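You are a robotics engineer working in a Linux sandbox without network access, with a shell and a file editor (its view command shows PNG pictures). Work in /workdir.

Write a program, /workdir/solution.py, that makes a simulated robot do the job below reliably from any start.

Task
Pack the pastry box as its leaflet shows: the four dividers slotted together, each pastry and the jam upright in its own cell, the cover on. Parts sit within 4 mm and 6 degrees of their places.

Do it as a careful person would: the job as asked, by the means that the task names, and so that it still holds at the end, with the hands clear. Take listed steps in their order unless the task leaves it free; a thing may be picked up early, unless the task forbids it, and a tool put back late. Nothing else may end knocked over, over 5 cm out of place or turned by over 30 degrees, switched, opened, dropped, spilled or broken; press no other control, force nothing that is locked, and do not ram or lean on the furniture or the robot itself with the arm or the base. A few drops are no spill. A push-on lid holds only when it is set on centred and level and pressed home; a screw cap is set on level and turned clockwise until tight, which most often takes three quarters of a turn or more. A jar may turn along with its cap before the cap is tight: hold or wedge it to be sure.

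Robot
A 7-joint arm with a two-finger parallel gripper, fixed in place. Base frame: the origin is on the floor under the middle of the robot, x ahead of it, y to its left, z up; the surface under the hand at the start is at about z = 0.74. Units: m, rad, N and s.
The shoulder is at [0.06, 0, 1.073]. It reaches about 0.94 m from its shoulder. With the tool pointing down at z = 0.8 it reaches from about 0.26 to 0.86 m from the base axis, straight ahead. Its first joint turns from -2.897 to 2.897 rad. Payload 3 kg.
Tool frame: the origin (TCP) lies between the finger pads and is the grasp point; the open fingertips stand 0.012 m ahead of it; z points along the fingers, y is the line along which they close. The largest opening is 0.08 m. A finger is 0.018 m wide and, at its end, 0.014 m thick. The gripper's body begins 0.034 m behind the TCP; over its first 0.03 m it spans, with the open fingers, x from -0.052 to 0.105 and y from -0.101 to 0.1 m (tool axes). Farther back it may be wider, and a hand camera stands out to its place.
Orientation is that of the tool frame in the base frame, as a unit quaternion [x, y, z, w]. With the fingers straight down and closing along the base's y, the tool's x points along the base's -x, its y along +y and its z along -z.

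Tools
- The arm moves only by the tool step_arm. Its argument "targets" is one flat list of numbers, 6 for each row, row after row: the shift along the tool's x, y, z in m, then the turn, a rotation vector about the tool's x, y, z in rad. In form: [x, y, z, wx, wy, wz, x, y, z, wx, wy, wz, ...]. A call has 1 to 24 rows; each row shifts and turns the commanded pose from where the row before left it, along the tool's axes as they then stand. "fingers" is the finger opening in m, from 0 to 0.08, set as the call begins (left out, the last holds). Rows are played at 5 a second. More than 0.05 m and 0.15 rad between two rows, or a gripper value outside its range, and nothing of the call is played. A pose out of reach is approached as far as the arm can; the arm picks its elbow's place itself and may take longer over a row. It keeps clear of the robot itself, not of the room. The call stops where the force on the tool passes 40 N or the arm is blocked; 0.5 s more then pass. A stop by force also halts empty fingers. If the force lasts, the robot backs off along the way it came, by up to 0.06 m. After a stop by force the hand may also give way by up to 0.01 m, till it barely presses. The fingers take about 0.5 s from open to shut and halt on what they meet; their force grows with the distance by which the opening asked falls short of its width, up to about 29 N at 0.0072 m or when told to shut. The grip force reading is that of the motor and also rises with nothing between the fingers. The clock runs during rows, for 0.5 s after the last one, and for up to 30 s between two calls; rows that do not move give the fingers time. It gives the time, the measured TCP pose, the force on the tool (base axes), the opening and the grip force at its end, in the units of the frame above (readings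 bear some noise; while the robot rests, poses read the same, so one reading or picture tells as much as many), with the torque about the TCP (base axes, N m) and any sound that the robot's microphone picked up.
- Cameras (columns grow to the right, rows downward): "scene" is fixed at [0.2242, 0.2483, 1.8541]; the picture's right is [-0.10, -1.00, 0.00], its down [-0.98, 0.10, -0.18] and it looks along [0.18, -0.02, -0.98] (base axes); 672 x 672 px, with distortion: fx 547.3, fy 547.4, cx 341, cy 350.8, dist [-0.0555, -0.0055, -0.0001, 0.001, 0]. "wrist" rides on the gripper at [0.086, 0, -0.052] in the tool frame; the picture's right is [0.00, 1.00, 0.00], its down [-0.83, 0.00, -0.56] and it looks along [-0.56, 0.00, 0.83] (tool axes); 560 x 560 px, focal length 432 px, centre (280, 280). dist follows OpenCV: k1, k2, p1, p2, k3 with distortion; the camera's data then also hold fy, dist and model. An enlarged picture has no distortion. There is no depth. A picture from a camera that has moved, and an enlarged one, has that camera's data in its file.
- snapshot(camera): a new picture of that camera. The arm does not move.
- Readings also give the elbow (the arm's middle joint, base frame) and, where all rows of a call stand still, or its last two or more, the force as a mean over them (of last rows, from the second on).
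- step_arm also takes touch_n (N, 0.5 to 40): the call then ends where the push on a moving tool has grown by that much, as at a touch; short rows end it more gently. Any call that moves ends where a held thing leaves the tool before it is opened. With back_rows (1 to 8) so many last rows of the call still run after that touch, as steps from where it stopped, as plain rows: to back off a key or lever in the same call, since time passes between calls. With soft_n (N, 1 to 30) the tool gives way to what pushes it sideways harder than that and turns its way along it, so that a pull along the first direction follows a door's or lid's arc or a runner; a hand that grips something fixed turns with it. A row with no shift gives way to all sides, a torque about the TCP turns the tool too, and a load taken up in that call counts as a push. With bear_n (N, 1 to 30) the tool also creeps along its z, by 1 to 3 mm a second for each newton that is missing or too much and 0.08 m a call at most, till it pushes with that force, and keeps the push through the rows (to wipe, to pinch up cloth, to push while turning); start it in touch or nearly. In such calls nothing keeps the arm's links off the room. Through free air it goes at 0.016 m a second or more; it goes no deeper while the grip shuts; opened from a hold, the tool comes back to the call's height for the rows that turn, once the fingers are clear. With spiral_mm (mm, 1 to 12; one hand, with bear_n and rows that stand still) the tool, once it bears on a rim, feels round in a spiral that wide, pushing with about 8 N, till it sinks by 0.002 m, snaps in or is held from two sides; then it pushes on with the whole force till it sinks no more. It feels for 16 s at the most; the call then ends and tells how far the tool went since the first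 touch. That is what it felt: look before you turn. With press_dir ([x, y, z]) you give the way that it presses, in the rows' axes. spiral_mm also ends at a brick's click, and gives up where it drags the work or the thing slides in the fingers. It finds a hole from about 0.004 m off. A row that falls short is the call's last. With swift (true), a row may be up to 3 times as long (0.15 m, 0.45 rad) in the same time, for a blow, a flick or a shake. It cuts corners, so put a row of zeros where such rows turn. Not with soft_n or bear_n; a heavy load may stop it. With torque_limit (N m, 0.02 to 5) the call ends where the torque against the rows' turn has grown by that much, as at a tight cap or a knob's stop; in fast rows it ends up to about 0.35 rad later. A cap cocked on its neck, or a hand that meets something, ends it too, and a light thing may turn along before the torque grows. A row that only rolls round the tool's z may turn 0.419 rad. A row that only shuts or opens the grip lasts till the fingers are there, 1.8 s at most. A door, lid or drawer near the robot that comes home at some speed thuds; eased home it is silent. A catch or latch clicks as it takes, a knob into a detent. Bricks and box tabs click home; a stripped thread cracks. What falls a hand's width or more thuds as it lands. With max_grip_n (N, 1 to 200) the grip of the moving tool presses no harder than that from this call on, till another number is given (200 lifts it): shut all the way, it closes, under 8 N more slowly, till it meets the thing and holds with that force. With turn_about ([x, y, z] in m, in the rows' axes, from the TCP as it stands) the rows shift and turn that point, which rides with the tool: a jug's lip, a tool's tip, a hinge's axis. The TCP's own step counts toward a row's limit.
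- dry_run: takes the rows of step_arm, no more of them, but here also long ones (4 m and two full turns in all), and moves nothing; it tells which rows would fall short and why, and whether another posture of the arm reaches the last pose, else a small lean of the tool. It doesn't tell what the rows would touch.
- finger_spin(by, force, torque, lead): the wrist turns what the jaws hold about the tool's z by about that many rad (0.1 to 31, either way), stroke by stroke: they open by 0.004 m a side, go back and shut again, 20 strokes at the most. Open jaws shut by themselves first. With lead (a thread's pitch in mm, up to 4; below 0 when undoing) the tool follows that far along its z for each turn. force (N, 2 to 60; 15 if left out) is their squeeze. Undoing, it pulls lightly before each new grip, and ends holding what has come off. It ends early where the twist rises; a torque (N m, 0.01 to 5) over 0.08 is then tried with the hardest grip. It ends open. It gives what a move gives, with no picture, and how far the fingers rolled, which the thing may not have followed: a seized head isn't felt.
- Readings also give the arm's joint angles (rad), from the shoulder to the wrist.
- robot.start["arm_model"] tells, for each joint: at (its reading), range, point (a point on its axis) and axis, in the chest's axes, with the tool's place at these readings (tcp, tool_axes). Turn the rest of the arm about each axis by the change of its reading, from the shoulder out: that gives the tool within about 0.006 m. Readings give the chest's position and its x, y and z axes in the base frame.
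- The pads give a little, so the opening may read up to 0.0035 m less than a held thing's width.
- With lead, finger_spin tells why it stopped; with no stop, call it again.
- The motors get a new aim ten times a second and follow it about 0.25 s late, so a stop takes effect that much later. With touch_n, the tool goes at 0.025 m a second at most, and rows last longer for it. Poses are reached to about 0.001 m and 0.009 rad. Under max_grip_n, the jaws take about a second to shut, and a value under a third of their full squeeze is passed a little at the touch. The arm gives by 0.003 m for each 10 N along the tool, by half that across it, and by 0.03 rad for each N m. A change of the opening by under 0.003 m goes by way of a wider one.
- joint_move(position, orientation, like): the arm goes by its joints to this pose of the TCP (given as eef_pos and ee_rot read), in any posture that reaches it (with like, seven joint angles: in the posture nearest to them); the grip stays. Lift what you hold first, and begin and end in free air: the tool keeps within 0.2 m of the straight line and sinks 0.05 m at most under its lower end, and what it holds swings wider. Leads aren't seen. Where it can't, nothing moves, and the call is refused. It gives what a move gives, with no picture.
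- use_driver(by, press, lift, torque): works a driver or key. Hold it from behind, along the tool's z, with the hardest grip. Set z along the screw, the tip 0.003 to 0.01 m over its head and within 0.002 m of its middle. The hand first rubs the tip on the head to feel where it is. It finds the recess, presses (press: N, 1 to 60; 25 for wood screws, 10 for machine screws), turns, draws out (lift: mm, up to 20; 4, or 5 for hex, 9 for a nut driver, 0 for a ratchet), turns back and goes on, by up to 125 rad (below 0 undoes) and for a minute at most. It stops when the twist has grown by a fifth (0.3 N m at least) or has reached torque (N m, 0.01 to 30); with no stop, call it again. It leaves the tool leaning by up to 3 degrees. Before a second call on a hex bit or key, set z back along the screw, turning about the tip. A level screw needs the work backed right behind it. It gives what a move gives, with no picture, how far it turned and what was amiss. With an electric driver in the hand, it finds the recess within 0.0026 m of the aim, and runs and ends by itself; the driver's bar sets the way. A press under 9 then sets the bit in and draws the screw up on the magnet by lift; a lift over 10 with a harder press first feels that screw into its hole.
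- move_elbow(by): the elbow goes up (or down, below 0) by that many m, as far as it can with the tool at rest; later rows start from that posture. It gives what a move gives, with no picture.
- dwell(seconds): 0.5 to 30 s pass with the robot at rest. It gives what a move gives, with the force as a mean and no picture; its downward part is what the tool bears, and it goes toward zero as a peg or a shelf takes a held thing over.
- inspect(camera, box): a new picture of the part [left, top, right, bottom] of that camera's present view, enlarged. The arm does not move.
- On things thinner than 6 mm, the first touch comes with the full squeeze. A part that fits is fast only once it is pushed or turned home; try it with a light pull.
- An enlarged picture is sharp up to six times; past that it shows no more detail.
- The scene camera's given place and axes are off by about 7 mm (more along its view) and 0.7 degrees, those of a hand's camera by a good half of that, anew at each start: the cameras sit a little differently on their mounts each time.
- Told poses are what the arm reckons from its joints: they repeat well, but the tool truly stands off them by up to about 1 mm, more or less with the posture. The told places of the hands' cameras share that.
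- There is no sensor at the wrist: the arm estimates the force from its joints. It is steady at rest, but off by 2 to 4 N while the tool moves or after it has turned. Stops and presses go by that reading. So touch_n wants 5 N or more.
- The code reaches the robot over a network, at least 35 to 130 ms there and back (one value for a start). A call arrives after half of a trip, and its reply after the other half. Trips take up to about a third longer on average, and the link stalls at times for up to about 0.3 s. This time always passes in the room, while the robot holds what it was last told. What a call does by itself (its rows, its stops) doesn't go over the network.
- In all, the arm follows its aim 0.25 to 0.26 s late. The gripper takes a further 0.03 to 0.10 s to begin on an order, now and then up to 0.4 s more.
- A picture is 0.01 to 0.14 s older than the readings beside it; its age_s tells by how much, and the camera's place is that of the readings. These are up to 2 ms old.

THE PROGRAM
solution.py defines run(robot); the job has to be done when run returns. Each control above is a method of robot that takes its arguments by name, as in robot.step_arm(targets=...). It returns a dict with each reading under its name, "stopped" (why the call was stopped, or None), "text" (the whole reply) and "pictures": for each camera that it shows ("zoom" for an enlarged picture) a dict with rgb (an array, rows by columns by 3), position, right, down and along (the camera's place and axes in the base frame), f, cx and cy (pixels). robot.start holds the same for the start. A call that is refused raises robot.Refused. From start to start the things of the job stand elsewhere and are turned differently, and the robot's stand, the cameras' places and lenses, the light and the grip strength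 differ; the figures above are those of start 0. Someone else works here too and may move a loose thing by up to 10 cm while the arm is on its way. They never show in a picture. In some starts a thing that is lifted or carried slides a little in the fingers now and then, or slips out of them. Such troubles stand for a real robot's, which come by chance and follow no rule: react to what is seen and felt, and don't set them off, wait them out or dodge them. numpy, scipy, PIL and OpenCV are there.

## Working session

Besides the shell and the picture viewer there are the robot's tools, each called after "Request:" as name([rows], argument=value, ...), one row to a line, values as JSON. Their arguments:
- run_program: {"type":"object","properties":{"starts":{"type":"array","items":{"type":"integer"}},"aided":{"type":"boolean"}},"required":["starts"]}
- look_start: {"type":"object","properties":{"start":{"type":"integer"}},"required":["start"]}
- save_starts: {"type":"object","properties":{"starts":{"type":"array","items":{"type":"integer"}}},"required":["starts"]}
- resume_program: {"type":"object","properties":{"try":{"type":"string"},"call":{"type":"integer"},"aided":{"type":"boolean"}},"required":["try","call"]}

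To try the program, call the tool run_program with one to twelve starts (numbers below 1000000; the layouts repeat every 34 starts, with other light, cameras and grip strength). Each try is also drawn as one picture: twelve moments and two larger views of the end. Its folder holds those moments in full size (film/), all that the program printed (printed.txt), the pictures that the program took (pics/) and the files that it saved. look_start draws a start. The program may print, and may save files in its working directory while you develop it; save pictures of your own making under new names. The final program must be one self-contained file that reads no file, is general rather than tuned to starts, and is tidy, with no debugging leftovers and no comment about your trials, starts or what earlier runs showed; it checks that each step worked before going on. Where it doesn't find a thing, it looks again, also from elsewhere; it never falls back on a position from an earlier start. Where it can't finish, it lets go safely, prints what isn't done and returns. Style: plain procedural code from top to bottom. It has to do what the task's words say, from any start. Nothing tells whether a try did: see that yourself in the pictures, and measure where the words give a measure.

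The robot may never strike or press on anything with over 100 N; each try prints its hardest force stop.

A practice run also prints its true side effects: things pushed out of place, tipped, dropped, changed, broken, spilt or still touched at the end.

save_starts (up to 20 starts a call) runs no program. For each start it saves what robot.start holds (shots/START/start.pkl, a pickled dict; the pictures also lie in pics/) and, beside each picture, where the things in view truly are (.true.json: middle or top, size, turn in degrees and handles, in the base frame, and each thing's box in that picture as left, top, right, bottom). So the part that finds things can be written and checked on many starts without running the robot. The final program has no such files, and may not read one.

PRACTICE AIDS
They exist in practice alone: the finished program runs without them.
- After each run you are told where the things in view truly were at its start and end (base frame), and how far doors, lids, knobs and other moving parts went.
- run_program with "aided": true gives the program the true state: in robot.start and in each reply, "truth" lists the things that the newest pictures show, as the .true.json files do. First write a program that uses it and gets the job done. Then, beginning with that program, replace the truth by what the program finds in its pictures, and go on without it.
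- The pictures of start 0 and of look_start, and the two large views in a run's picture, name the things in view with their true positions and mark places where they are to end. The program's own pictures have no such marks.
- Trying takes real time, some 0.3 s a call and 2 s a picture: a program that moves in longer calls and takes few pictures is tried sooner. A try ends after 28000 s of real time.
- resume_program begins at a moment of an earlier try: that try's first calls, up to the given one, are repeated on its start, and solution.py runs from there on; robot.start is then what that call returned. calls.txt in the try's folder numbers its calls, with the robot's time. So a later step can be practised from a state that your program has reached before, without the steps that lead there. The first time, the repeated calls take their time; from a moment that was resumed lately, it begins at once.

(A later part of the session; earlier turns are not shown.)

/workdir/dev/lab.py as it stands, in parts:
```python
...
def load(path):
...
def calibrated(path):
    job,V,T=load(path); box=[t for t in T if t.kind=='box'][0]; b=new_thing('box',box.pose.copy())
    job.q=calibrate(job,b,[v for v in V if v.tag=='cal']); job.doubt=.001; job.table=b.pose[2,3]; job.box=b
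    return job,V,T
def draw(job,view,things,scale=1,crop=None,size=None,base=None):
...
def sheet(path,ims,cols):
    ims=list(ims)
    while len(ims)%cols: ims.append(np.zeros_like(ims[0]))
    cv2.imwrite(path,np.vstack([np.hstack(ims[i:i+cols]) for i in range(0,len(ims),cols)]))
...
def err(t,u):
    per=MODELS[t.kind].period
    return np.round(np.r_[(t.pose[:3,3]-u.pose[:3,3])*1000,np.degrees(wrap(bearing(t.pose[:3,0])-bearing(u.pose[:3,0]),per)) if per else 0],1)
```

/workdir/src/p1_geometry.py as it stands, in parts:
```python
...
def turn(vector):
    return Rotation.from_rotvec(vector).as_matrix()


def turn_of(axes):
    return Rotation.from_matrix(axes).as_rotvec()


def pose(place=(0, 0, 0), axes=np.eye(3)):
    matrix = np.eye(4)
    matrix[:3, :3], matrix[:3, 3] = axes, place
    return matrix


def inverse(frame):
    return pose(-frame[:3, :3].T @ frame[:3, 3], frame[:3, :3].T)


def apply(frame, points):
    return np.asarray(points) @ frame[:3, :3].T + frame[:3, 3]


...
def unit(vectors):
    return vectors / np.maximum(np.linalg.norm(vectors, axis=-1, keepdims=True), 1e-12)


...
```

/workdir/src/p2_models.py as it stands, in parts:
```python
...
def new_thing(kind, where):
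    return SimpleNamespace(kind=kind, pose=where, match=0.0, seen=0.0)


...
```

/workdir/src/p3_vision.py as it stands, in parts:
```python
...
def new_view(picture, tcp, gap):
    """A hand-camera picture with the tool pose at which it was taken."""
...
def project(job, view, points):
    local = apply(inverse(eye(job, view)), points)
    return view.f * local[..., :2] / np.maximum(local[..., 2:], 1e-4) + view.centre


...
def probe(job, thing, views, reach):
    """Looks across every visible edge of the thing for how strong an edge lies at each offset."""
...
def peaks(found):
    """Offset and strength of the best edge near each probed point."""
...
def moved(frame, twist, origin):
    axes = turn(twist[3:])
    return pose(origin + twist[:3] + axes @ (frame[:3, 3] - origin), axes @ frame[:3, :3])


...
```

View /workdir/view/a.png

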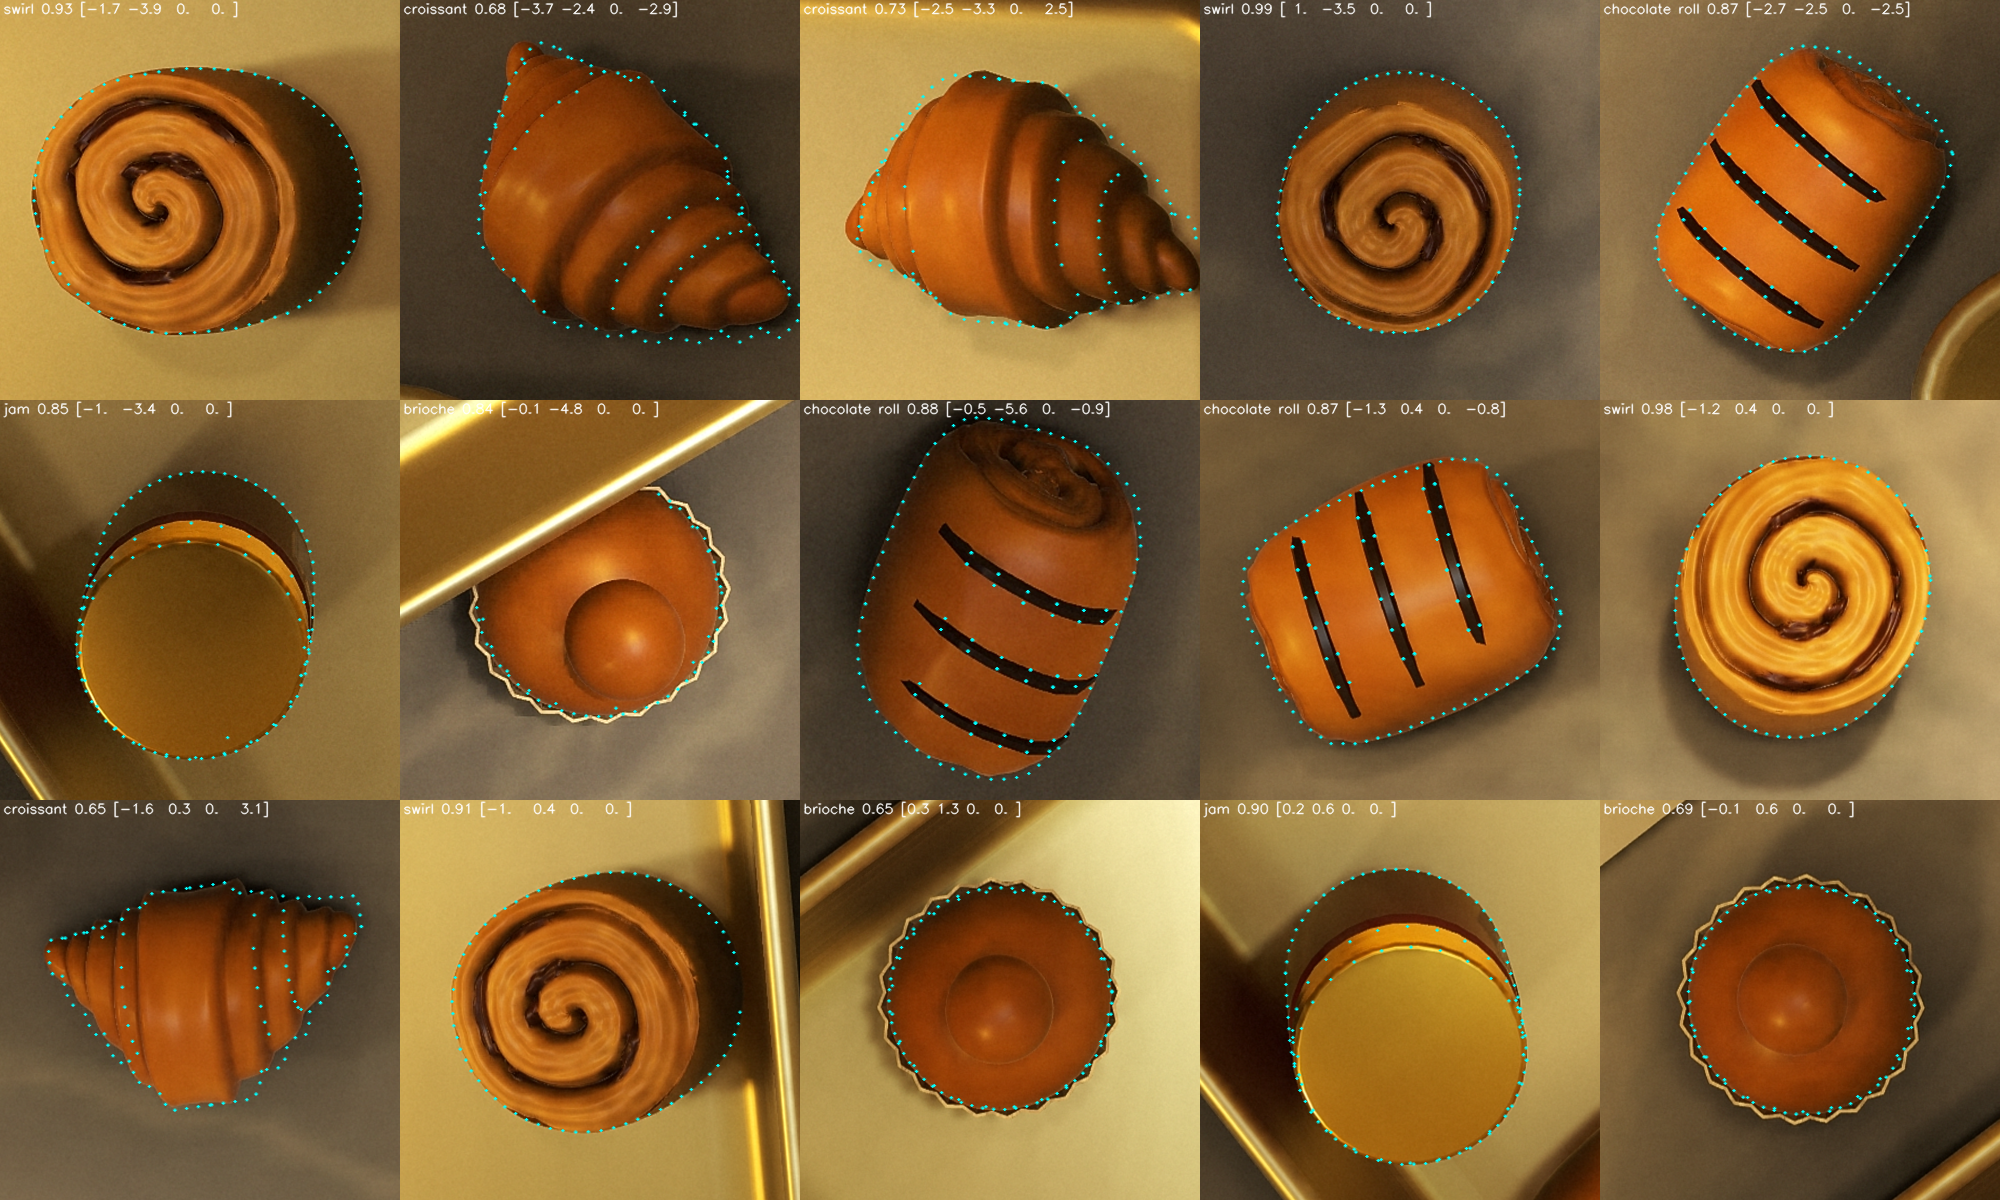

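```bash
cd /workdir; cat > dev/t3.py <<'E'
exec(open('dev/lab.py').read())
ims=[]
for p in sorted(glob.glob('runs/009_start*')):
    job,V,T=calibrated(p+'/log.pkl')
    box=[t for t in T if t.kind=='box'][0]
    d=inverse(MOUNT)@job.mount
    print(p,np.round(job.q,2),err(job.box,box),d[:3,3]*1000,np.degrees(turn_of(d[:3,:3])))
    for v in V:
        if v.tag in('cal','survey'):
            t=fit(job,new_thing('box',job.box.pose.copy()),[v],5*MM)
            if t.seen>.4: print('   ',v.tag,err(t,job.box),round(t.match,2),round(t.seen,2))
    if '23' in p: sheet('view/a.png',[draw(job,v,[job.box],crop=(job.box.pose[:3,3],.135),size=640) for v in V if v.tag=='cal'],3)
E
python dev/t3.py
```

```text
runs/009_start12 [0.97 0.91 0.9  0.91 0.98 0.94] [-0.2 -0.4 -0.2 -0.1] [-2.7319  0.7304  0.5391] [ 0.0372  0.0665 -0.0093]
    survey [-1.4 -0.1  0.   0.1] 0.94 0.51
    survey [-0.8  0.5  0.  -0. ] 0.82 1.0
    survey [0.2 1.2 0.  0.1] 0.92 0.47
    cal [ 0. -0.  0.  0.] 0.97 1.0
    cal [-0.2  0.1  0.  -0. ] 0.94 1.0
    cal [ 0.3 -0.2  0.   0. ] 0.94 1.0
    cal [-0.1 -0.   0.   0. ] 0.91 1.0
    cal [-0.1 -0.   0.  -0. ] 0.98 1.0
    cal [0.1 0.2 0.  0. ] 0.95 1.0
runs/009_start14 [0.97 0.93 0.95 0.9  0.98 0.94] [-0.2 -0.3  0.4  0.5] [-7.655   1.9909  7.4078] [-0.098  -0.0413 -0.5326]
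    survey [-1.   0.5  0.  -0. ] 0.84 1.0
    cal [-0.1  0.   0.   0. ] 0.97 1.0
    cal [ 0.  0.  0. -0.] 0.93 1.0
    cal [ 0.1 -0.   0.   0. ] 0.95 1.0
    cal [-0. -0.  0.  0.] 0.9 1.0
    cal [ 0.1 -0.   0.  -0. ] 0.98 1.0
    cal [-0.1 -0.   0.   0. ] 0.95 1.0
runs/009_start23 [0.98 0.99 0.96 0.91 0.91 0.96] [-0.6 -0.9 -1.6 -0.4] [1.4878 2.6163 2.3158] [ 0.0656 -0.1395  0.4047]
    survey [ 0.2 -3.9  0.  -0. ] 0.91 0.64
    survey [ 0.5 -0.6  0.  -0. ] 0.85 1.0
    survey [ 2.9  0.8  0.  -0.1] 0.88 0.68
    cal [0.1 0.  0.  0. ] 0.98 1.0
    cal [-0.1  0.   0.   0. ] 0.99 1.0
    cal [-0.1 -0.1  0.  -0. ] 0.96 1.0
    cal [ 0.1 -0.   0.  -0. ] 0.91 1.0
    cal [-0.2  0.1  0.   0. ] 0.93 1.0
    cal [ 0.1 -0.1  0.  -0. ] 0.91 1.0
runs/009_start24 [0.87 0.92 0.87 0.84 0.69 0.85] [-0.2 -1.  -0.   0.7] [-3.5069 -0.4092  0.7205] [-0.1949  0.7075 -0.6875]
    survey [-2.4  4.7  0.   0.3] 0.81 0.5
    survey [-3.1  2.9  0.   0. ] 0.83 1.0
    survey [-5.2  5.5  0.  -0. ] 0.67 0.48
    cal [-0.3  0.   0.   0.1] 0.92 1.0
    cal [ 0.2  0.3  0.  -0.1] 0.96 1.0
    cal [ 0.2 -0.2  0.   0.1] 0.91 1.0
    cal [-0.3 -0.1  0.  -0.1] 0.87 1.0
    cal [ 0.5 -0.3  0.  -0.2] 0.91 1.0
    cal [-0.4  0.3  0.   0.2] 0.93 1.0
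runs/009_start25 [0.92 0.93 0.87 0.89 0.94 0.94] [-0.5  0.5 -0.4  0.2] [-2.5242 -1.5738 -5.6015] [-0.1295  0.7166 -0.3438]
    survey [-0.4  0.2  0.   0. ] 0.86 1.0
    cal [-0. -0.  0. -0.] 0.92 1.0
    cal [-0.   0.1  0.  -0. ] 0.93 1.0
    cal [0.1 0.  0.  0. ] 0.88 1.0
    cal [-0.  -0.2  0.  -0. ] 0.9 1.0
    cal [ 0.  -0.1  0.  -0. ] 0.95 1.0
    cal [-0.   0.2  0.   0. ] 0.96 1.0
runs/009_start26 [0.96 0.94 0.94 0.96 0.99 0.96] [0.1 0.  0.6 0.4] [ 1.4848 -0.529  -7.2114] [ 0.0985  0.4375 -0.1641]
    survey [ 0.3 -0.   0.  -0. ] 0.92 0.56
    survey [ 0.7 -0.3  0.   0. ] 0.85 1.0
    survey [ 0.8 -0.9  0.   0. ] 0.92 0.56
    cal [0.1 0.1 0.  0. ] 0.97 1.0
    cal [0.  0.1 0.  0. ] 0.94 1.0
    cal [-0.2 -0.1  0.   0. ] 0.96 1.0
    cal [ 0.2 -0.   0.  -0. ] 0.98 1.0
    cal [-0.1  0.1  0.   0. ] 0.99 1.0
    cal [-0.1 -0.2  0.  -0. ] 0.97 1.0
```

View /workdir/view/a.png

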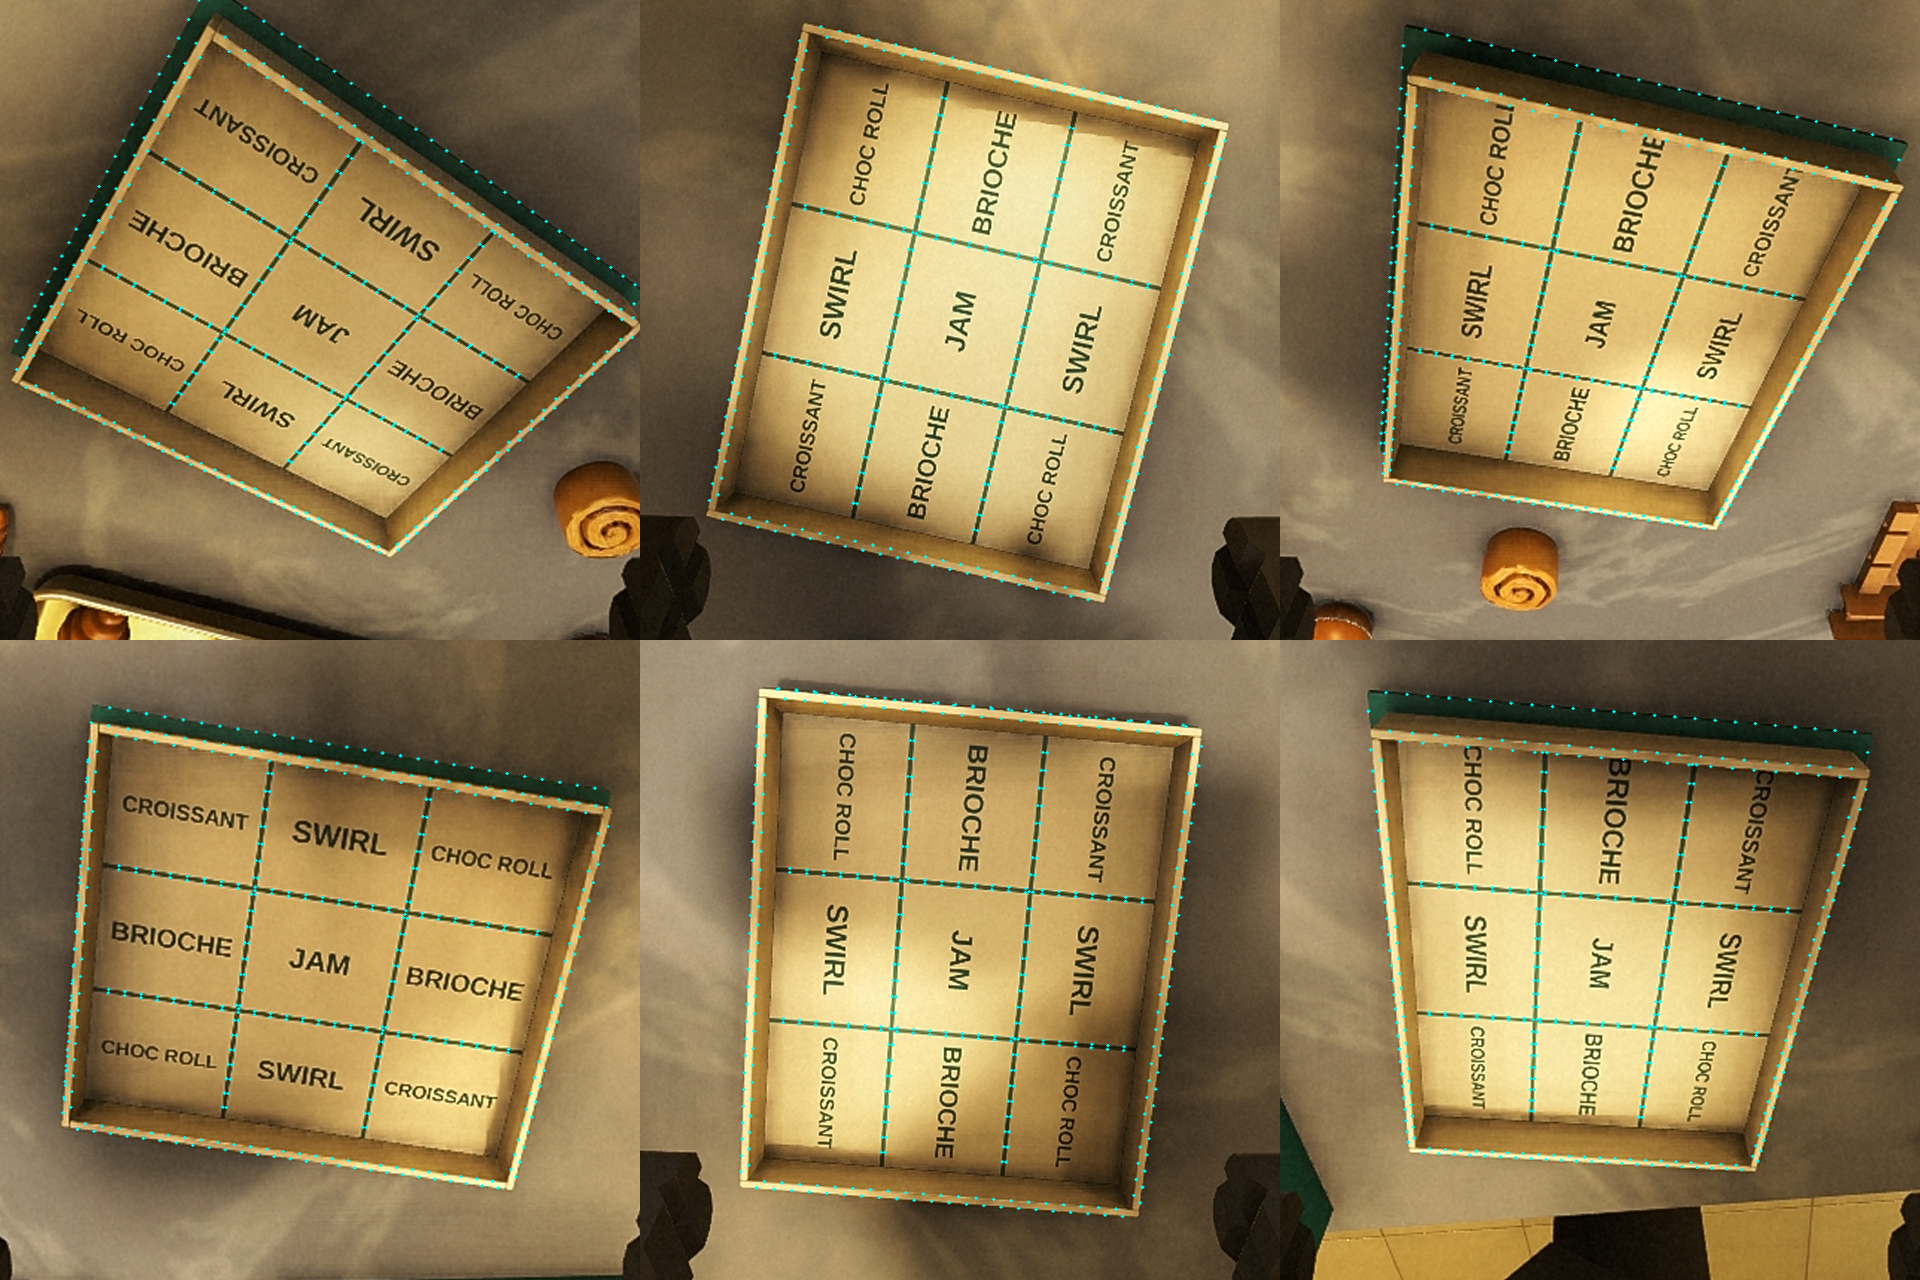

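```bash
cd /workdir; python - <<'E'
import pickle,glob,numpy as np
for p in sorted(glob.glob('runs/009_start*')):
    L=pickle.load(open(p+'/log.pkl','rb'))
    print(p,[{k:v for k,v in l['pic'].items() if k not in('rgb','position','right','down','along')} for l in L if l['tag'] in ('survey','scene')][2:])
    print([l['pic'].get('age_s') for l in L])
for i in range(34):
    s=pickle.load(open(f'shots/{i}/start.pkl','rb')); w=s['pictures']['wrist']
    print(i,{k:v for k,v in w.items() if k not in('rgb','position','right','down','along')},end='; ')
E
cat dev/cal1.py | head -70
```

```text
runs/009_start12 [{'f': 432.0, 'cx': 280.0, 'cy': 280.0, 'age_s': 0.037}, {'f': 636.5, 'cx': 341.0, 'cy': 350.8, 'fy': 636.5, 'dist': array([-0.0555, -0.0055, -0.0001,  0.001 ,  0.    ]), 'model': 'radial', 'age_s': 0.089}]
[0.038, 0.016, 0.046, 0.032, 0.029, 0.025, 0.037, 0.033, 0.02, 0.016, 0.036, 0.089, 0.043, 0.03, 0.033, 0.043, 0.02, 0.043, 0.02, 0.03, 0.02, 0.029]
runs/009_start14 [{'f': 432.0, 'cx': 280.0, 'cy': 280.0, 'age_s': 0.05}, {'f': 840.1, 'cx': 341.0, 'cy': 350.8, 'fy': 840.2, 'dist': array([-0.0555, -0.0055, -0.0001,  0.001 ,  0.    ]), 'model': 'radial', 'age_s': 0.035}]
[0.027, 0.04, 0.053, 0.033, 0.047, 0.027, 0.05, 0.03, 0.044, 0.024, 0.037, 0.035, 0.052, 0.022, 0.033, 0.038, 0.052, 0.029, 0.028, 0.043, 0.041, 0.026]
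runs/009_start23 [{'f': 432.0, 'cx': 280.0, 'cy': 280.0, 'age_s': 0.084}, {'f': 623.0, 'cx': 341.0, 'cy': 350.8, 'fy': 623.0, 'dist': array([-0.0555, -0.0055, -0.0001,  0.001 ,  0.    ]), 'model': 'radial', 'age_s': 0.079}]
[0.076, 0.082, 0.092, 0.102, 0.101, 0.078, 0.084, 0.093, 0.103, 0.09, 0.1, 0.079, 0.081, 0.086, 0.093, 0.097, 0.102, 0.099, 0.103, 0.075, 0.089, 0.092]
runs/009_start24 [{'f': 432.0, 'cx': 280.0, 'cy': 280.0, 'age_s': 0.044}, {'f': 575.4, 'cx': 341.0, 'cy': 350.8, 'fy': 575.4, 'dist': array([-0.0555, -0.0055, -0.0001,  0.001 ,  0.    ]), 'model': 'radial', 'age_s': 0.037}]
[0.032, 0.03, 0.036, 0.029, 0.035, 0.044, 0.05, 0.022, 0.028, 0.044, 0.037, 0.047, 0.044, 0.025, 0.02, 0.018, 0.034, 0.042, 0.04, 0.025, 0.031]
runs/009_start25 [{'f': 432.0, 'cx': 280.0, 'cy': 280.0, 'age_s': 0.026}, {'f': 619.8, 'cx': 341.0, 'cy': 350.8, 'fy': 619.8, 'dist': array([-0.0555, -0.0055, -0.0001,  0.001 ,  0.    ]), 'model': 'radial', 'age_s': 0.022}]
[0.053, 0.035, 0.045, 0.045, 0.054, 0.054, 0.026, 0.026, 0.036, 0.036, 0.046, 0.022, 0.036, 0.028, 0.03, 0.044, 0.048, 0.032, 0.056, 0.043, 0.024, 0.037]
runs/009_start26 [{'f': 432.0, 'cx': 280.0, 'cy': 280.0, 'age_s': 0.023}, {'f': 520.2, 'cx': 341.0, 'cy': 350.8, 'fy': 520.2, 'dist': array([-0.0555, -0.0055, -0.0001,  0.001 ,  0.    ]), 'model': 'radial', 'age_s': 0.045}]
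[0.025, 0.043, 0.02, 0.051, 0.038, 0.023, 0.033, 0.021, 0.041, 0.038, 0.049, 0.036, 0.045, 0.043, 0.05, 0.023, 0.034, 0.032, 0.034, 0.023, 0.032, 0.046, 0.039]
0 {'f': 432.0, 'cx': 280.0, 'cy': 280.0, 'age_s': 0.036}; 1 {'f': 432.0, 'cx': 280.0, 'cy': 280.0, 'age_s': 0.03}; 2 {'f': 432.0, 'cx': 280.0, 'cy': 280.0, 'age_s': 0.047}; 3 {'f': 432.0, 'cx': 280.0, 'cy': 280.0, 'age_s': 0.04}; 4 {'f': 432.0, 'cx': 280.0, 'cy': 280.0, 'age_s': 0.02}; 5 {'f': 432.0, 'cx': 280.0, 'cy': 280.0, 'age_s': 0.032}; 6 {'f': 432.0, 'cx': 280.0, 'cy': 280.0, 'age_s': 0.11}; 7 {'f': 432.0, 'cx': 280.0, 'cy': 280.0, 'age_s': 0.03}; 8 {'f': 432.0, 'cx': 280.0, 'cy': 280.0, 'age_s': 0.025}; 9 {'f': 432.0, 'cx': 280.0, 'cy': 280.0, 'age_s': 0.103}; 10 {'f': 432.0, 'cx': 280.0, 'cy': 280.0, 'age_s': 0.038}; 11 {'f': 432.0, 'cx': 280.0, 'cy': 280.0, 'age_s': 0.04}; 12 {'f': 432.0, 'cx': 280.0, 'cy': 280.0, 'age_s': 0.017}; 13 {'f': 432.0, 'cx': 280.0, 'cy': 280.0, 'age_s': 0.042}; 14 {'f': 432.0, 'cx': 280.0, 'cy': 280.0, 'age_s': 0.024}; 15 {'f': 432.0, 'cx': 280.0, 'cy': 280.0, 'age_s': 0.029}; 16 {'f': 432.0, 'cx': 280.0, 'cy': 280.0, 'age_s': 0.105}; 17 {'f': 432.0, 'cx': 280.0, 'cy': 280.0, 'age_s': 0.026}; 18 {'f': 432.0, 'cx': 280.0, 'cy': 280.0, 'age_s': 0.029}; 19 {'f': 432.0, 'cx': 280.0, 'cy': 280.0, 'age_s': 0.033}; 20 {'f': 432.0, 'cx': 280.0, 'cy': 280.0, 'age_s': 0.055}; 21 {'f': 432.0, 'cx': 280.0, 'cy': 280.0, 'age_s': 0.109}; 22 {'f': 432.0, 'cx': 280.0, 'cy': 280.0, 'age_s': 0.022}; 23 {'f': 432.0, 'cx': 280.0, 'cy': 280.0, 'age_s': 0.104}; 24 {'f': 432.0, 'cx': 280.0, 'cy': 280.0, 'age_s': 0.038}; 25 {'f': 432.0, 'cx': 280.0, 'cy': 280.0, 'age_s': 0.052}; 26 {'f': 432.0, 'cx': 280.0, 'cy': 280.0, 'age_s': 0.049}; 27 {'f': 432.0, 'cx': 280.0, 'cy': 280.0, 'age_s': 0.036}; 28 {'f':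 432.0, 'cx': 280.0, 'cy': 280.0, 'age_s': 0.054}; 29 {'f': 432.0, 'cx': 280.0, 'cy': 280.0, 'age_s': 0.053}; 30 {'f': 432.0, 'cx': 280.0, 'cy': 280.0, 'age_s': 0.078}; 31 {'f': 432.0, 'cx': 280.0, 'cy': 280.0, 'age_s': 0.023}; 32 {'f': 432.0, 'cx': 280.0, 'cy': 280.0, 'age_s': 0.122}; 33 {'f': 432.0, 'cx': 280.0, 'cy': 280.0, 'age_s': 0.026}; exec(open('dev/vis0.py').read())
L=[l for l in pickle.load(open('runs/006_start9/log.pkl','rb')) if l['tag']=='cal']
for l in L: l['F']=feats(l['pic']['rgb'])
def model(g):
    lx,ly,lw,zf,ox,oy,wt,zr,sx,sy,zs=g
    E=[]
    def add(a,b,out,ch,sg,kind):
        for t in np.linspace(.04,.96,24): E.append((np.array(a)*(1-t)+np.array(b)*t,np.array(out,float),ch,sg,kind))
    for s in (-1,1):
        for e in (-1,1):
            add([s*lx+e*lw,-.076,zf],[s*lx+e*lw,.076,zf],[e,0,0],'R',1,0)
            add([-.09,s*ly+e*lw,zf],[.09,s*ly+e*lw,zf],[0,e,0],'R',1,0)
        add([s*ox,-oy,zr],[s*ox,oy,zr],[s,0,0],'L',-1,1); add([-ox,s*oy,zr],[ox,s*oy,zr],[0,s,0],'L',-1,1)
        add([s*(ox-wt),-oy,zr],[s*(ox-wt),oy,zr],[-s,0,0],'L',-1,2); add([-ox,s*(oy-wt),zr],[ox,s*(oy-wt),zr],[0,-s,0],'L',-1,2)
        add([s*sx,-sy,zs],[s*sx,sy,zs],[s,0,0],'Q',1,3); add([-sx,s*sy,zs],[sx,s*sy,zs],[0,s,0],'Q',1,3)
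    return E
g0=np.array([.0315,.0265,.0007,.003,.0955,.0805,.0025,.025,.102,.087,.001])
E=model(g0); OUT=np.array([e[1] for e in E]); CH=np.array([e[2] for e in E]); SG=np.array([e[3] for e in E]); K=np.array([e[4] for e in E])
P0=np.array([e[0] for e in E]); J=np.stack([(np.array([e[0] for e in model(g0+1e-3*np.eye(11)[k])])-P0)/1e-3 for k in range(11)],-1)
import sys
mode=sys.argv[1]
def camf(l,x,k):
    d=x[4:10]
    if mode=='tool':
        p,R=l['pose']; c=cam_of(l['pic']); pic=dict(l['pic']); pic['position']=p+R@np.array([.0863,0,-.051]); return cam_of(pic,d)
    c=cam_of(l['pic'],d)
    return c
def world(x): return (P0+J@x[10:21])@rz(x[3]).T+x[:3]
x=np.zeros(21); x[:4]=[.428,.357,.74,np.radians(-42)]
for R in (14,10,6,4,3,2,2,2):
    obs=[]
    for k,l in enumerate(L):
        cam=camf(l,x,k); W=world(x); uv=proj(l['pic'],cam,W)
        T=np.cross(OUT,[0,0,1])@rz(x[3]).T
        t=proj(l['pic'],cam,W+T*1e-3)-uv; t/=np.linalg.norm(t,axis=1)[:,None]; n=np.c_[-t[:,1],t[:,0]]
        n*=np.sign(((proj(l['pic'],cam,W+OUT@rz(x[3]).T*1e-3)-uv)*n).sum(1))[:,None]
        c=(cam[0]-x[:3])@rz(x[3]); top=P0+(c-P0)*((.025-P0[:,2])/(c[2]-P0[:,2]))[:,None]
        vis=np.where(K==0,(abs(top[:,0])<.091)&(abs(top[:,1])<.076),np.where(K==3,(abs(top[:,0])>.097)|(abs(top[:,1])>.082),True))
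        vis&=(uv>5).all(1)&(uv<555).all(1)&~((uv[:,1]>400)&(abs(uv[:,0]-280)>145))
        off=np.zeros(len(uv)); st=off.copy()
        for ch in 'RLQ':
            m=CH==ch; off[m],st[m]=search(l['F'][ch],uv[m],n[m],SG[m,None],R)
        vis&=st>0.04
        if R>5: vis&=K==0
        obs.append((vis,uv+off[:,None]*n,n))
    def res(x,split=False):
        W=world(x); r=[((proj(l['pic'],camf(l,x,k),W[v])-q[v])*n[v]).sum(1) for k,(l,(v,q,n)) in enumerate(zip(L,obs))]
        if split: return r
        w=np.full(11,3e3 if R<4 else 1e6); w[[0,1,3]]=1e6
        return np.r_[np.concatenate(r),x[10:]*w*(0.1 if R<4 else 1)]
    x=least_squares(res,x,loss='soft_l1' if R>5 else 'cauchy',f_scale=R/5,x_scale=1e-3).x
r=res(x,True)
print('box',x[:3],np.degrees(x[3]),'delta mm',x[4:7]*1000,'deg',np.degrees(x[7:10]))
print('geom',(g0+x[10:])*1000)
print('med px',[round(float(np.median(abs(a))),2) for a in r])
for kk in range(4): print(kk,np.median(abs(np.concatenate([a[K[o[0]]==kk] for a,o in zip(r,obs)]))))
for k,(l,(v,q,n)) in enumerate(zip(L,obs)):
    def r1(y):
        z=x.copy(); z[:4]+=y; return ((proj(l['pic'],camf(l,x,k),world(z)[v])-q[v])*n[v]).sum(1)
    s=least_squares(r1,np.zeros(4),loss='cauchy',f_scale=.4,x_scale=1e-3); print(np.round(s.x*1000,2),round(np.median(abs(s.fun)),2))
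```

```bash
cd /workdir; cat > dev/t4.py <<'E'
exec(open('dev/lab.py').read())
from scipy.optimize import least_squares
for p in sorted(glob.glob('runs/009_start*')):
    job,V,T=calibrated(p+'/log.pkl')
    L=pickle.load(open(p+'/log.pkl','rb'))
    print(p)
    box=[t for t in T if t.kind=='box'][0]
    obs=[]
    for v in V:
        if v.tag in('cal','survey','rack','cover'):
            t=fit(job,new_thing('box',job.box.pose.copy()),[v],7*MM)
            if t.seen>.4 and t.match>.5:
                t=fit(job,t,[v],1.5*MM,FREE)
                f=probe(job,t,[v],2*MM); o,s=peaks(f); k=(s>.1)&(abs(o)<1.5*f.noise)
                px=project(job,v,f.points+o[:,None]*f.across); n=unit(project(job,v,f.points+(o[:,None]+MM)*f.across)-px)
                tg=project(job,v,f.points+MM*np.cross(f.across,unit(f.points-eye(job,v)[:3,3])))-project(job,v,f.points); tg=unit(tg); n=np.c_[-tg[:,1],tg[:,0]]
                obs.append((v,apply(inverse(t.pose),f.points)[k],px[k],n[k]))
    def res(x,split=False):
        B=moved(job.box.pose,x[:6],job.box.pose[:3,3]); M=job.mount@pose(x[6:9],turn(x[9:12])); r=[]
        for v,P,px,n in obs:
            l=apply(inverse(v.tool@M)@B,P); u=l[:,:2]/l[:,2:]; r2=(u**2).sum(1,keepdims=True)
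            q=u*(1+x[13]*r2)*v.f*(1+x[12])+v.centre+x[14:16]*432
            r.append(((q-px)*n).sum(1))
        return r if split else np.concatenate(r)
    base=[0,1,2,5,6,7,8,9,10,11]
    for name,ex in (('base',[]),('tilt',[3,4]),('f',[12]),('f k',[12,13]),('f c',[12,14,15]),('f k c',[12,13,14,15]),('all',[3,4,12,13,14,15])):
        idx=base+ex
        def g(y):
            x=np.zeros(16); x[idx]=y; return x
        s=least_squares(lambda y:res(g(y)),np.zeros(len(idx)),loss='soft_l1',f_scale=.3,x_scale=1e-3); x=g(s.x)
        B=moved(job.box.pose,x[:6],job.box.pose[:3,3])
        print('  %-6s'%name,'rms %.3f'%np.sqrt(np.mean(s.fun**2)),err(new_thing('box',B),box),'tilt',np.round(x[3:5]*1e3,1),'f %.4f k %.4f'%tuple(x[12:14]),'c',np.round(x[14:]*432,1),np.round([np.sqrt(np.mean(a**2)) for a in res(x,True)],2))
E
python dev/t4.py
```

```text
runs/009_start12
  base   rms 0.382 [-0.2 -0.3 -0.2  0. ] tilt [0. 0.] f 0.0000 k 0.0000 c [0. 0.] [0.41 0.41 0.39 0.26 0.35 0.53 0.26 0.22 0.31 0.59]
  tilt   rms 0.382 [-0.2 -0.3 -0.2  0. ] tilt [-0.2 -0.5] f 0.0000 k 0.0000 c [0. 0.] [0.41 0.41 0.39 0.25 0.35 0.53 0.26 0.22 0.31 0.59]
  f      rms 0.383 [-0.2 -0.3 -0.2  0. ] tilt [0. 0.] f -0.0013 k 0.0000 c [0. 0.] [0.4  0.42 0.39 0.25 0.35 0.53 0.26 0.22 0.31 0.59]
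  f k    rms 0.383 [-0.2 -0.3 -0.2  0. ] tilt [0. 0.] f -0.0011 k -0.0007 c [0. 0.] [0.4  0.42 0.39 0.25 0.35 0.53 0.26 0.22 0.31 0.59]
  f c    rms 0.383 [-0.2 -0.3 -0.2  0. ] tilt [0. 0.] f -0.0012 k 0.0000 c [-0.2  0.1] [0.4  0.42 0.39 0.25 0.35 0.53 0.26 0.22 0.31 0.6 ]
  f k c  rms 0.383 [-0.2 -0.3 -0.2  0. ] tilt [0. 0.] f -0.0010 k -0.0007 c [-0.3  0.1] [0.4  0.42 0.39 0.25 0.35 0.53 0.26 0.22 0.31 0.6 ]
  all    rms 0.382 [-0.2 -0.3 -0.2  0. ] tilt [-0.2 -0.4] f -0.0009 k -0.0009 c [-0.2  0.1] [0.4  0.42 0.39 0.25 0.35 0.52 0.26 0.22 0.31 0.59]
runs/009_start14
  base   rms 0.356 [-0.2 -0.3  0.4  0.3] tilt [0. 0.] f 0.0000 k 0.0000 c [0. 0.] [0.43 0.26 0.17 0.32 0.31 0.29 0.34 0.41 0.56]
  tilt   rms 0.354 [-0.2 -0.2  0.4  0.3] tilt [-0.2 -1.5] f 0.0000 k 0.0000 c [0. 0.] [0.43 0.26 0.18 0.31 0.31 0.28 0.35 0.38 0.55]
  f      rms 0.351 [-0.2 -0.3  0.4  0.3] tilt [0. 0.] f -0.0026 k 0.0000 c [0. 0.] [0.44 0.25 0.18 0.31 0.3  0.28 0.34 0.38 0.55]
  f k    rms 0.351 [-0.2 -0.3  0.4  0.3] tilt [0. 0.] f -0.0024 k -0.0009 c [0. 0.] [0.44 0.25 0.18 0.31 0.3  0.28 0.34 0.38 0.55]
  f c    rms 0.351 [-0.2 -0.3  0.4  0.3] tilt [0. 0.] f -0.0023 k 0.0000 c [-0.5 -0. ] [0.44 0.25 0.18 0.31 0.3  0.28 0.34 0.38 0.55]
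  f k c  rms 0.351 [-0.2 -0.3  0.4  0.3] tilt [0. 0.] f -0.0021 k -0.0009 c [-0.5 -0. ] [0.44 0.25 0.17 0.31 0.3  0.28 0.34 0.38 0.55]
  all    rms 0.350 [-0.2 -0.3  0.4  0.3] tilt [-0.1 -1.4] f -0.0020 k -0.0007 c [-0.5 -0. ] [0.44 0.25 0.17 0.31 0.3  0.28 0.35 0.36 0.55]
runs/009_start23
  base   rms 0.437 [-0.5 -1.  -1.6  0.2] tilt [0. 0.] f 0.0000 k 0.0000 c [0. 0.] [0.63 0.4  0.55 0.29 0.14 0.31 0.34 0.57 0.31 0.79]
  tilt   rms 0.433 [-0.5 -1.  -1.6  0.2] tilt [-1.5  1.7] f 0.0000 k 0.0000 c [0. 0.] [0.64 0.4  0.54 0.29 0.14 0.29 0.33 0.58 0.27 0.8 ]
  f      rms 0.396 [-0.5 -1.  -1.7  0.2] tilt [0. 0.] f 0.0046 k 0.0000 c [0. 0.] [0.5  0.39 0.47 0.28 0.15 0.31 0.34 0.54 0.31 0.65]
  f k    rms 0.393 [-0.5 -1.  -1.7  0.2] tilt [0. 0.] f 0.0033 k 0.0029 c [0. 0.] [0.49 0.39 0.46 0.28 0.15 0.3  0.34 0.54 0.31 0.64]
  f c    rms 0.391 [-0.6 -1.  -1.7  0.2] tilt [0. 0.] f 0.0044 k 0.0000 c [1.1 0.8] [0.46 0.42 0.47 0.31 0.14 0.3  0.34 0.52 0.31 0.62]
  f k c  rms 0.390 [-0.6 -1.  -1.7  0.2] tilt [0. 0.] f 0.0036 k 0.0020 c [1.1 0.6] [0.47 0.42 0.46 0.31 0.14 0.29 0.34 0.52 0.31 0.61]
  all    rms 0.383 [-0.6 -1.  -1.8  0.2] tilt [-1.4  2.1] f 0.0038 k 0.0020 c [1.1 0.5] [0.47 0.42 0.45 0.31 0.15 0.26 0.33 0.51 0.27 0.62]
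runs/009_start24
  base   rms 0.847 [-0.3 -0.8  0.1 -0. ] tilt [0. 0.] f 0.0000 k 0.0000 c [0. 0.] [0.52 0.62 0.94 0.63 0.54 0.8  0.53 1.73 0.58 0.88]
  tilt   rms 0.844 [-0.3 -0.8  0.1 -0. ] tilt [-0.8 -1.3] f 0.0000 k 0.0000 c [0. 0.] [0.52 0.63 0.93 0.64 0.53 0.79 0.53 1.71 0.6  0.84]
  f      rms 0.831 [-0.3 -0.8  0.  -0. ] tilt [0. 0.] f 0.0052 k 0.0000 c [0. 0.] [0.52 0.59 0.7  0.61 0.61 0.79 0.53 1.74 0.59 0.69]
  f k    rms 0.830 [-0.3 -0.8 -0.  -0. ] tilt [0. 0.] f 0.0029 k 0.0062 c [0. 0.] [0.55 0.6  0.67 0.6  0.6  0.78 0.53 1.75 0.58 0.63]
  f c    rms 0.830 [-0.3 -0.8  0.  -0. ] tilt [0. 0.] f 0.0050 k 0.0000 c [-0.3 -0.7] [0.52 0.6  0.71 0.62 0.58 0.79 0.53 1.73 0.6  0.66]
  f k c  rms 0.827 [-0.3 -0.8  0.  -0. ] tilt [0. 0.] f 0.0020 k 0.0074 c [-0.4 -1. ] [0.53 0.61 0.68 0.6  0.57 0.78 0.53 1.75 0.59 0.6 ]
  all    rms 0.826 [-0.3 -0.8  0.  -0. ] tilt [-0.7 -1.2] f 0.0019 k 0.0073 c [-0.3 -1. ] [0.52 0.62 0.68 0.62 0.57 0.77 0.54 1.73 0.6  0.57]
runs/009_start25
  base   rms 0.369 [-0.5  0.5 -0.4  0.2] tilt [0. 0.] f 0.0000 k 0.0000 c [0. 0.] [0.43 0.28 0.17 0.39 0.37 0.23 0.34 0.33 0.59]
  tilt   rms 0.367 [-0.5  0.5 -0.3  0.2] tilt [-0.8 -1.3] f 0.0000 k 0.0000 c [0. 0.] [0.43 0.27 0.18 0.38 0.38 0.22 0.35 0.32 0.58]
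  f      rms 0.369 [-0.5  0.5 -0.4  0.2] tilt [0. 0.] f 0.0001 k 0.0000 c [0. 0.] [0.43 0.28 0.17 0.39 0.37 0.23 0.34 0.33 0.59]
  f k    rms 0.369 [-0.5  0.5 -0.4  0.2] tilt [0. 0.] f 0.0003 k -0.0007 c [0. 0.] [0.43 0.28 0.17 0.39 0.37 0.23 0.34 0.34 0.6 ]
  f c    rms 0.369 [-0.5  0.5 -0.4  0.2] tilt [0. 0.] f 0.0003 k 0.0000 c [-0.3 -0.1] [0.43 0.28 0.17 0.39 0.37 0.23 0.34 0.34 0.59]
  f k c  rms 0.369 [-0.5  0.5 -0.4  0.2] tilt [0. 0.] f 0.0003 k 0.0002 c [-0.3 -0.1] [0.43 0.28 0.17 0.39 0.37 0.23 0.34 0.34 0.59]
  all    rms 0.366 [-0.5  0.5 -0.3  0.2] tilt [-0.8 -1.3] f 0.0006 k 0.0003 c [-0.3  0. ] [0.43 0.28 0.17 0.38 0.38 0.22 0.35 0.33 0.58]
runs/009_start26
  base   rms 0.322 [0.1 0.  0.6 0.4] tilt [0. 0.] f 0.0000 k 0.0000 c [0. 0.] [0.45 0.34 0.49 0.31 0.15 0.29 0.28 0.21 0.33 0.37]
  tilt   rms 0.321 [0.1 0.  0.6 0.4] tilt [ 0. -1.] f 0.0000 k 0.0000 c [0. 0.] [0.44 0.34 0.49 0.3  0.14 0.29 0.29 0.21 0.33 0.38]
  f      rms 0.318 [0.1 0.  0.6 0.4] tilt [0. 0.] f -0.0019 k 0.0000 c [0. 0.] [0.42 0.35 0.44 0.31 0.15 0.29 0.28 0.22 0.33 0.38]
  f k    rms 0.315 [0.1 0.  0.6 0.4] tilt [0. 0.] f -0.0005 k -0.0037 c [0. 0.] [0.41 0.35 0.43 0.3  0.15 0.29 0.27 0.22 0.33 0.38]
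  f c    rms 0.316 [0.1 0.  0.6 0.4] tilt [0. 0.] f -0.0021 k 0.0000 c [-0.6  0.2] [0.41 0.34 0.46 0.31 0.16 0.29 0.27 0.22 0.33 0.38]
  f k c  rms 0.311 [0.1 0.  0.6 0.4] tilt [0. 0.] f -0.0007 k -0.0051 c [-0.5  0.9] [0.41 0.33 0.44 0.31 0.15 0.29 0.27 0.23 0.32 0.37]
  all    rms 0.311 [0.1 0.  0.6 0.4] tilt [-0.1 -0.8] f -0.0006 k -0.0051 c [-0.4  0.9] [0.41 0.33 0.45 0.3  0.15 0.29 0.28 0.23 0.32 0.37]
```

```bash
cd /workdir; cat > dev/t5.py <<'E'
exec(open('dev/lab.py').read())
for p in ('runs/009_start24','runs/009_start23'):
    L=pickle.load(open(p+'/log.pkl','rb'))
    for l in L:
        if l['tag'] in('cal','survey','rack','cover'):
            v=new_view(l['pic'],l['pose'][0],.08); c=(v.tool@MOUNT)[:3,3]
            print(l['tag'],(l['pic']['position']-c)*1e3,turn_of(v.tool[:3,:3]@l['pose'][1].T)*1e3,np.array(l['joints']))
E
python dev/t5.py; python -c "
import pickle;s=pickle.load(open('/workdir/shots/3/start.pkl','rb'));print(s['arm_model']);print([k for k in s]);print(s['text'])"
```

```text
survey [-0.3901  1.0596 -0.9309] [1.8327 0.2525 0.827 ] [ 1.297  0.307 -0.108  1.4    0.024  1.888 -0.017]
survey [-0.2277  1.0587 -0.7332] [ 1.6477 -1.9749  0.4365] [ 0.885  0.323 -0.344  1.396  0.084  1.892 -0.066]
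survey [-0.3117  0.7124 -0.6705] [ 1.1564 -0.4833 -0.4796] [ 0.508  0.361 -0.628  1.395  0.155  1.899 -0.126]
cal [-0.31    0.7409 -0.4731] [ 1.6658 -1.4209  0.834 ] [ 1.096  0.136 -0.346  2.25   0.073  0.766  1.29 ]
cal [-0.4643  0.9633 -0.6319] [ 1.1724 -0.6586  0.669 ] [ 0.771  0.59  -0.202  1.578  0.101  1.489 -0.066]
cal [-0.6235  0.8547 -0.5441] [ 1.7225 -0.6807  0.6818] [ 0.822 -0.089 -0.216  2.59  -0.038  0.541  0.031]
cal [-0.5188  0.9936 -0.8511] [ 0.3287 -0.0751  0.8114] [ 0.796  0.159 -0.164  2.114 -0.339  0.935 -1.265]
cal [-0.6522  0.8576 -0.6413] [ 0.8669 -0.3315  0.9142] [ 0.665  0.133 -0.112  2.508 -0.463  0.058 -2.597]
cal [-0.4999  0.9142 -0.6836] [ 0.0103 -1.0349  1.3396] [ 0.489  0.414  0.112  1.833 -0.054  0.902 -2.985]
rack [-0.7649  0.6132 -0.6928] [1.043  0.2583 1.8429] [ 0.922  0.476  0.     1.658  0.002  1.012 -1.436]
rack [-0.4684  1.2223 -0.943 ] [ 0.5075 -0.6744  0.1849] [ 1.218  0.424 -0.171  1.599  0.124  1.323  0.223]
rack [-0.6328  0.6087 -0.6792] [ 0.7494 -1.2176  0.8463] [ 1.47   0.696 -0.377  1.351  0.26   1.148  1.847]
cover [-0.6308  0.9295 -0.5322] [ 0.386  -2.4309  0.5792] [ 1.283 -0.023 -0.182  2.162 -0.002  1.302 -0.002]
survey [ 0.5225  0.7349 -0.5773] [ 0.0846 -0.4493  2.2332] [ 0.871  0.374  0.691  1.395 -0.173  1.902  0.145]
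survey [ 0.4958  0.6394 -0.8233] [0.1751 0.5697 0.8689] [ 0.48   0.328  0.419  1.398 -0.098  1.89   0.077]
survey [ 0.7658  0.7013 -0.8738] [ 1.1106  1.0295 -0.0978] [ 0.112  0.311  0.133  1.395 -0.028  1.89   0.023]
cal [ 0.6371  0.5657 -0.7588] [ 0.5286  1.0171 -0.1299] [ 0.433 -0.058  0.553  2.48   0.042  0.71   1.332]
cal [ 0.6998  0.7599 -0.7867] [ 0.4682  0.5154 -1.1431] [ 0.365  0.429  0.497  1.894 -0.176  1.377  0.136]
cal [ 0.5104  0.8787 -0.8654] [ 1.3554 -0.139   0.0282] [ 0.361 -0.318  0.506  2.791  0.284  0.552 -0.204]
cal [ 0.8182  0.5041 -0.68  ] [ 0.4654  1.2235 -1.5432] [ 0.354 -0.033  0.49   2.351 -0.372  0.885 -1.232]
cal [ 0.7094  0.6783 -0.5182] [1.1129 1.8875 0.8496] [ 0.351 -0.017  0.354  2.695 -0.73   0.017 -2.388]
cal [ 0.4801  0.7365 -0.4933] [0.978  1.6016 0.7689] [ 0.443  0.244  0.363  2.107 -0.124  0.81  -2.934]
rack [ 0.4646  0.834  -0.605 ] [ 0.2091 -0.1277  1.2375] [ 0.841  0.51   0.23   1.634 -0.14   1.018 -1.241]
rack [ 0.6253  0.6781 -0.5132] [ 1.028   1.4784 -1.0427] [1.147 0.483 0.049 1.513 0.056 1.335 0.387]
rack [ 0.5147  0.397  -0.547 ] [-0.2971 -0.0377  0.249 ] [ 1.405  0.78  -0.171  1.173  0.127  1.203  2.019]
cover [ 0.684   0.6007 -0.4985] [0.7797 0.5119 0.5796] [ 1.251  0.028  0.105  2.105 -0.007  1.312  0.009]
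{'at': [1.39661, -0.42342, 0.00105, 2.67035, 0.0007, 0.89483, 1.39661], 'range': [[-2.86234, 2.86234], [-1.72788, 1.72788], [-2.86234, 2.86234], [0.10472, 3.03687], [-2.86234, 2.86234], [-0.57596, 3.12414], [-3.64774, 2.07694]], 'point': [[0.06, 0.0, 0.0], [0.06, 0.0, 0.0], [0.0375, -0.1278, 0.2881], [0.0504, -0.0538, 0.322], [0.111, 0.2921, 0.146], [0.111, 0.2921, 0.146], [0.1262, 0.3787, 0.039]], 'axis': [[0.0, 0.0, 1.0], [-0.9849, 0.1733, 0.0], [-0.0712, -0.4046, 0.9117], [-0.985, 0.1723, -0.0005], [0.1347, 0.7682, -0.6259], [-0.985, 0.1727, 0.0], [-0.0001, -0.0003, -1.0]], 'slides': [False, False, False, False, False, False, False], 'tcp': [0.1262, 0.3787, -0.061], 'tool_axes': [[-1.0, -0.0006, 0.0001], [-0.0006, 1.0, -0.0003], [-0.0001, -0.0003, -1.0]]}
['stopped', 'text', 't', 'eef_pos', 'ee_rot', 'wrist_force', 'moment', 'finger_gap', 'finger_force', 'joint angles', 'elbow', 'chest position', 'chest axes', 'pictures', 'arm_model']
t: 0.0
eef_pos: [0.1262, 0.3788, 1.012]
ee_rot: [0.0, 1.0, 0.0, 0.0]
wrist_force: [0.0, 0.0, 0.0]
moment: [0.0, 0.0, 0.0]
finger_gap: 0.0799
finger_force: 0.0
joint angles: [1.396, -0.424, 0.002, 2.67, 0.0, 0.895, 1.396]
elbow: [0.0499, -0.054, 1.3948]
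chest position: [0.0001, -0.0, 1.073]
chest axes: [[1.0, 0.0, 0.0], [0.0, 1.0, 0.0], [0.0, 0.0, 1.0]]
```

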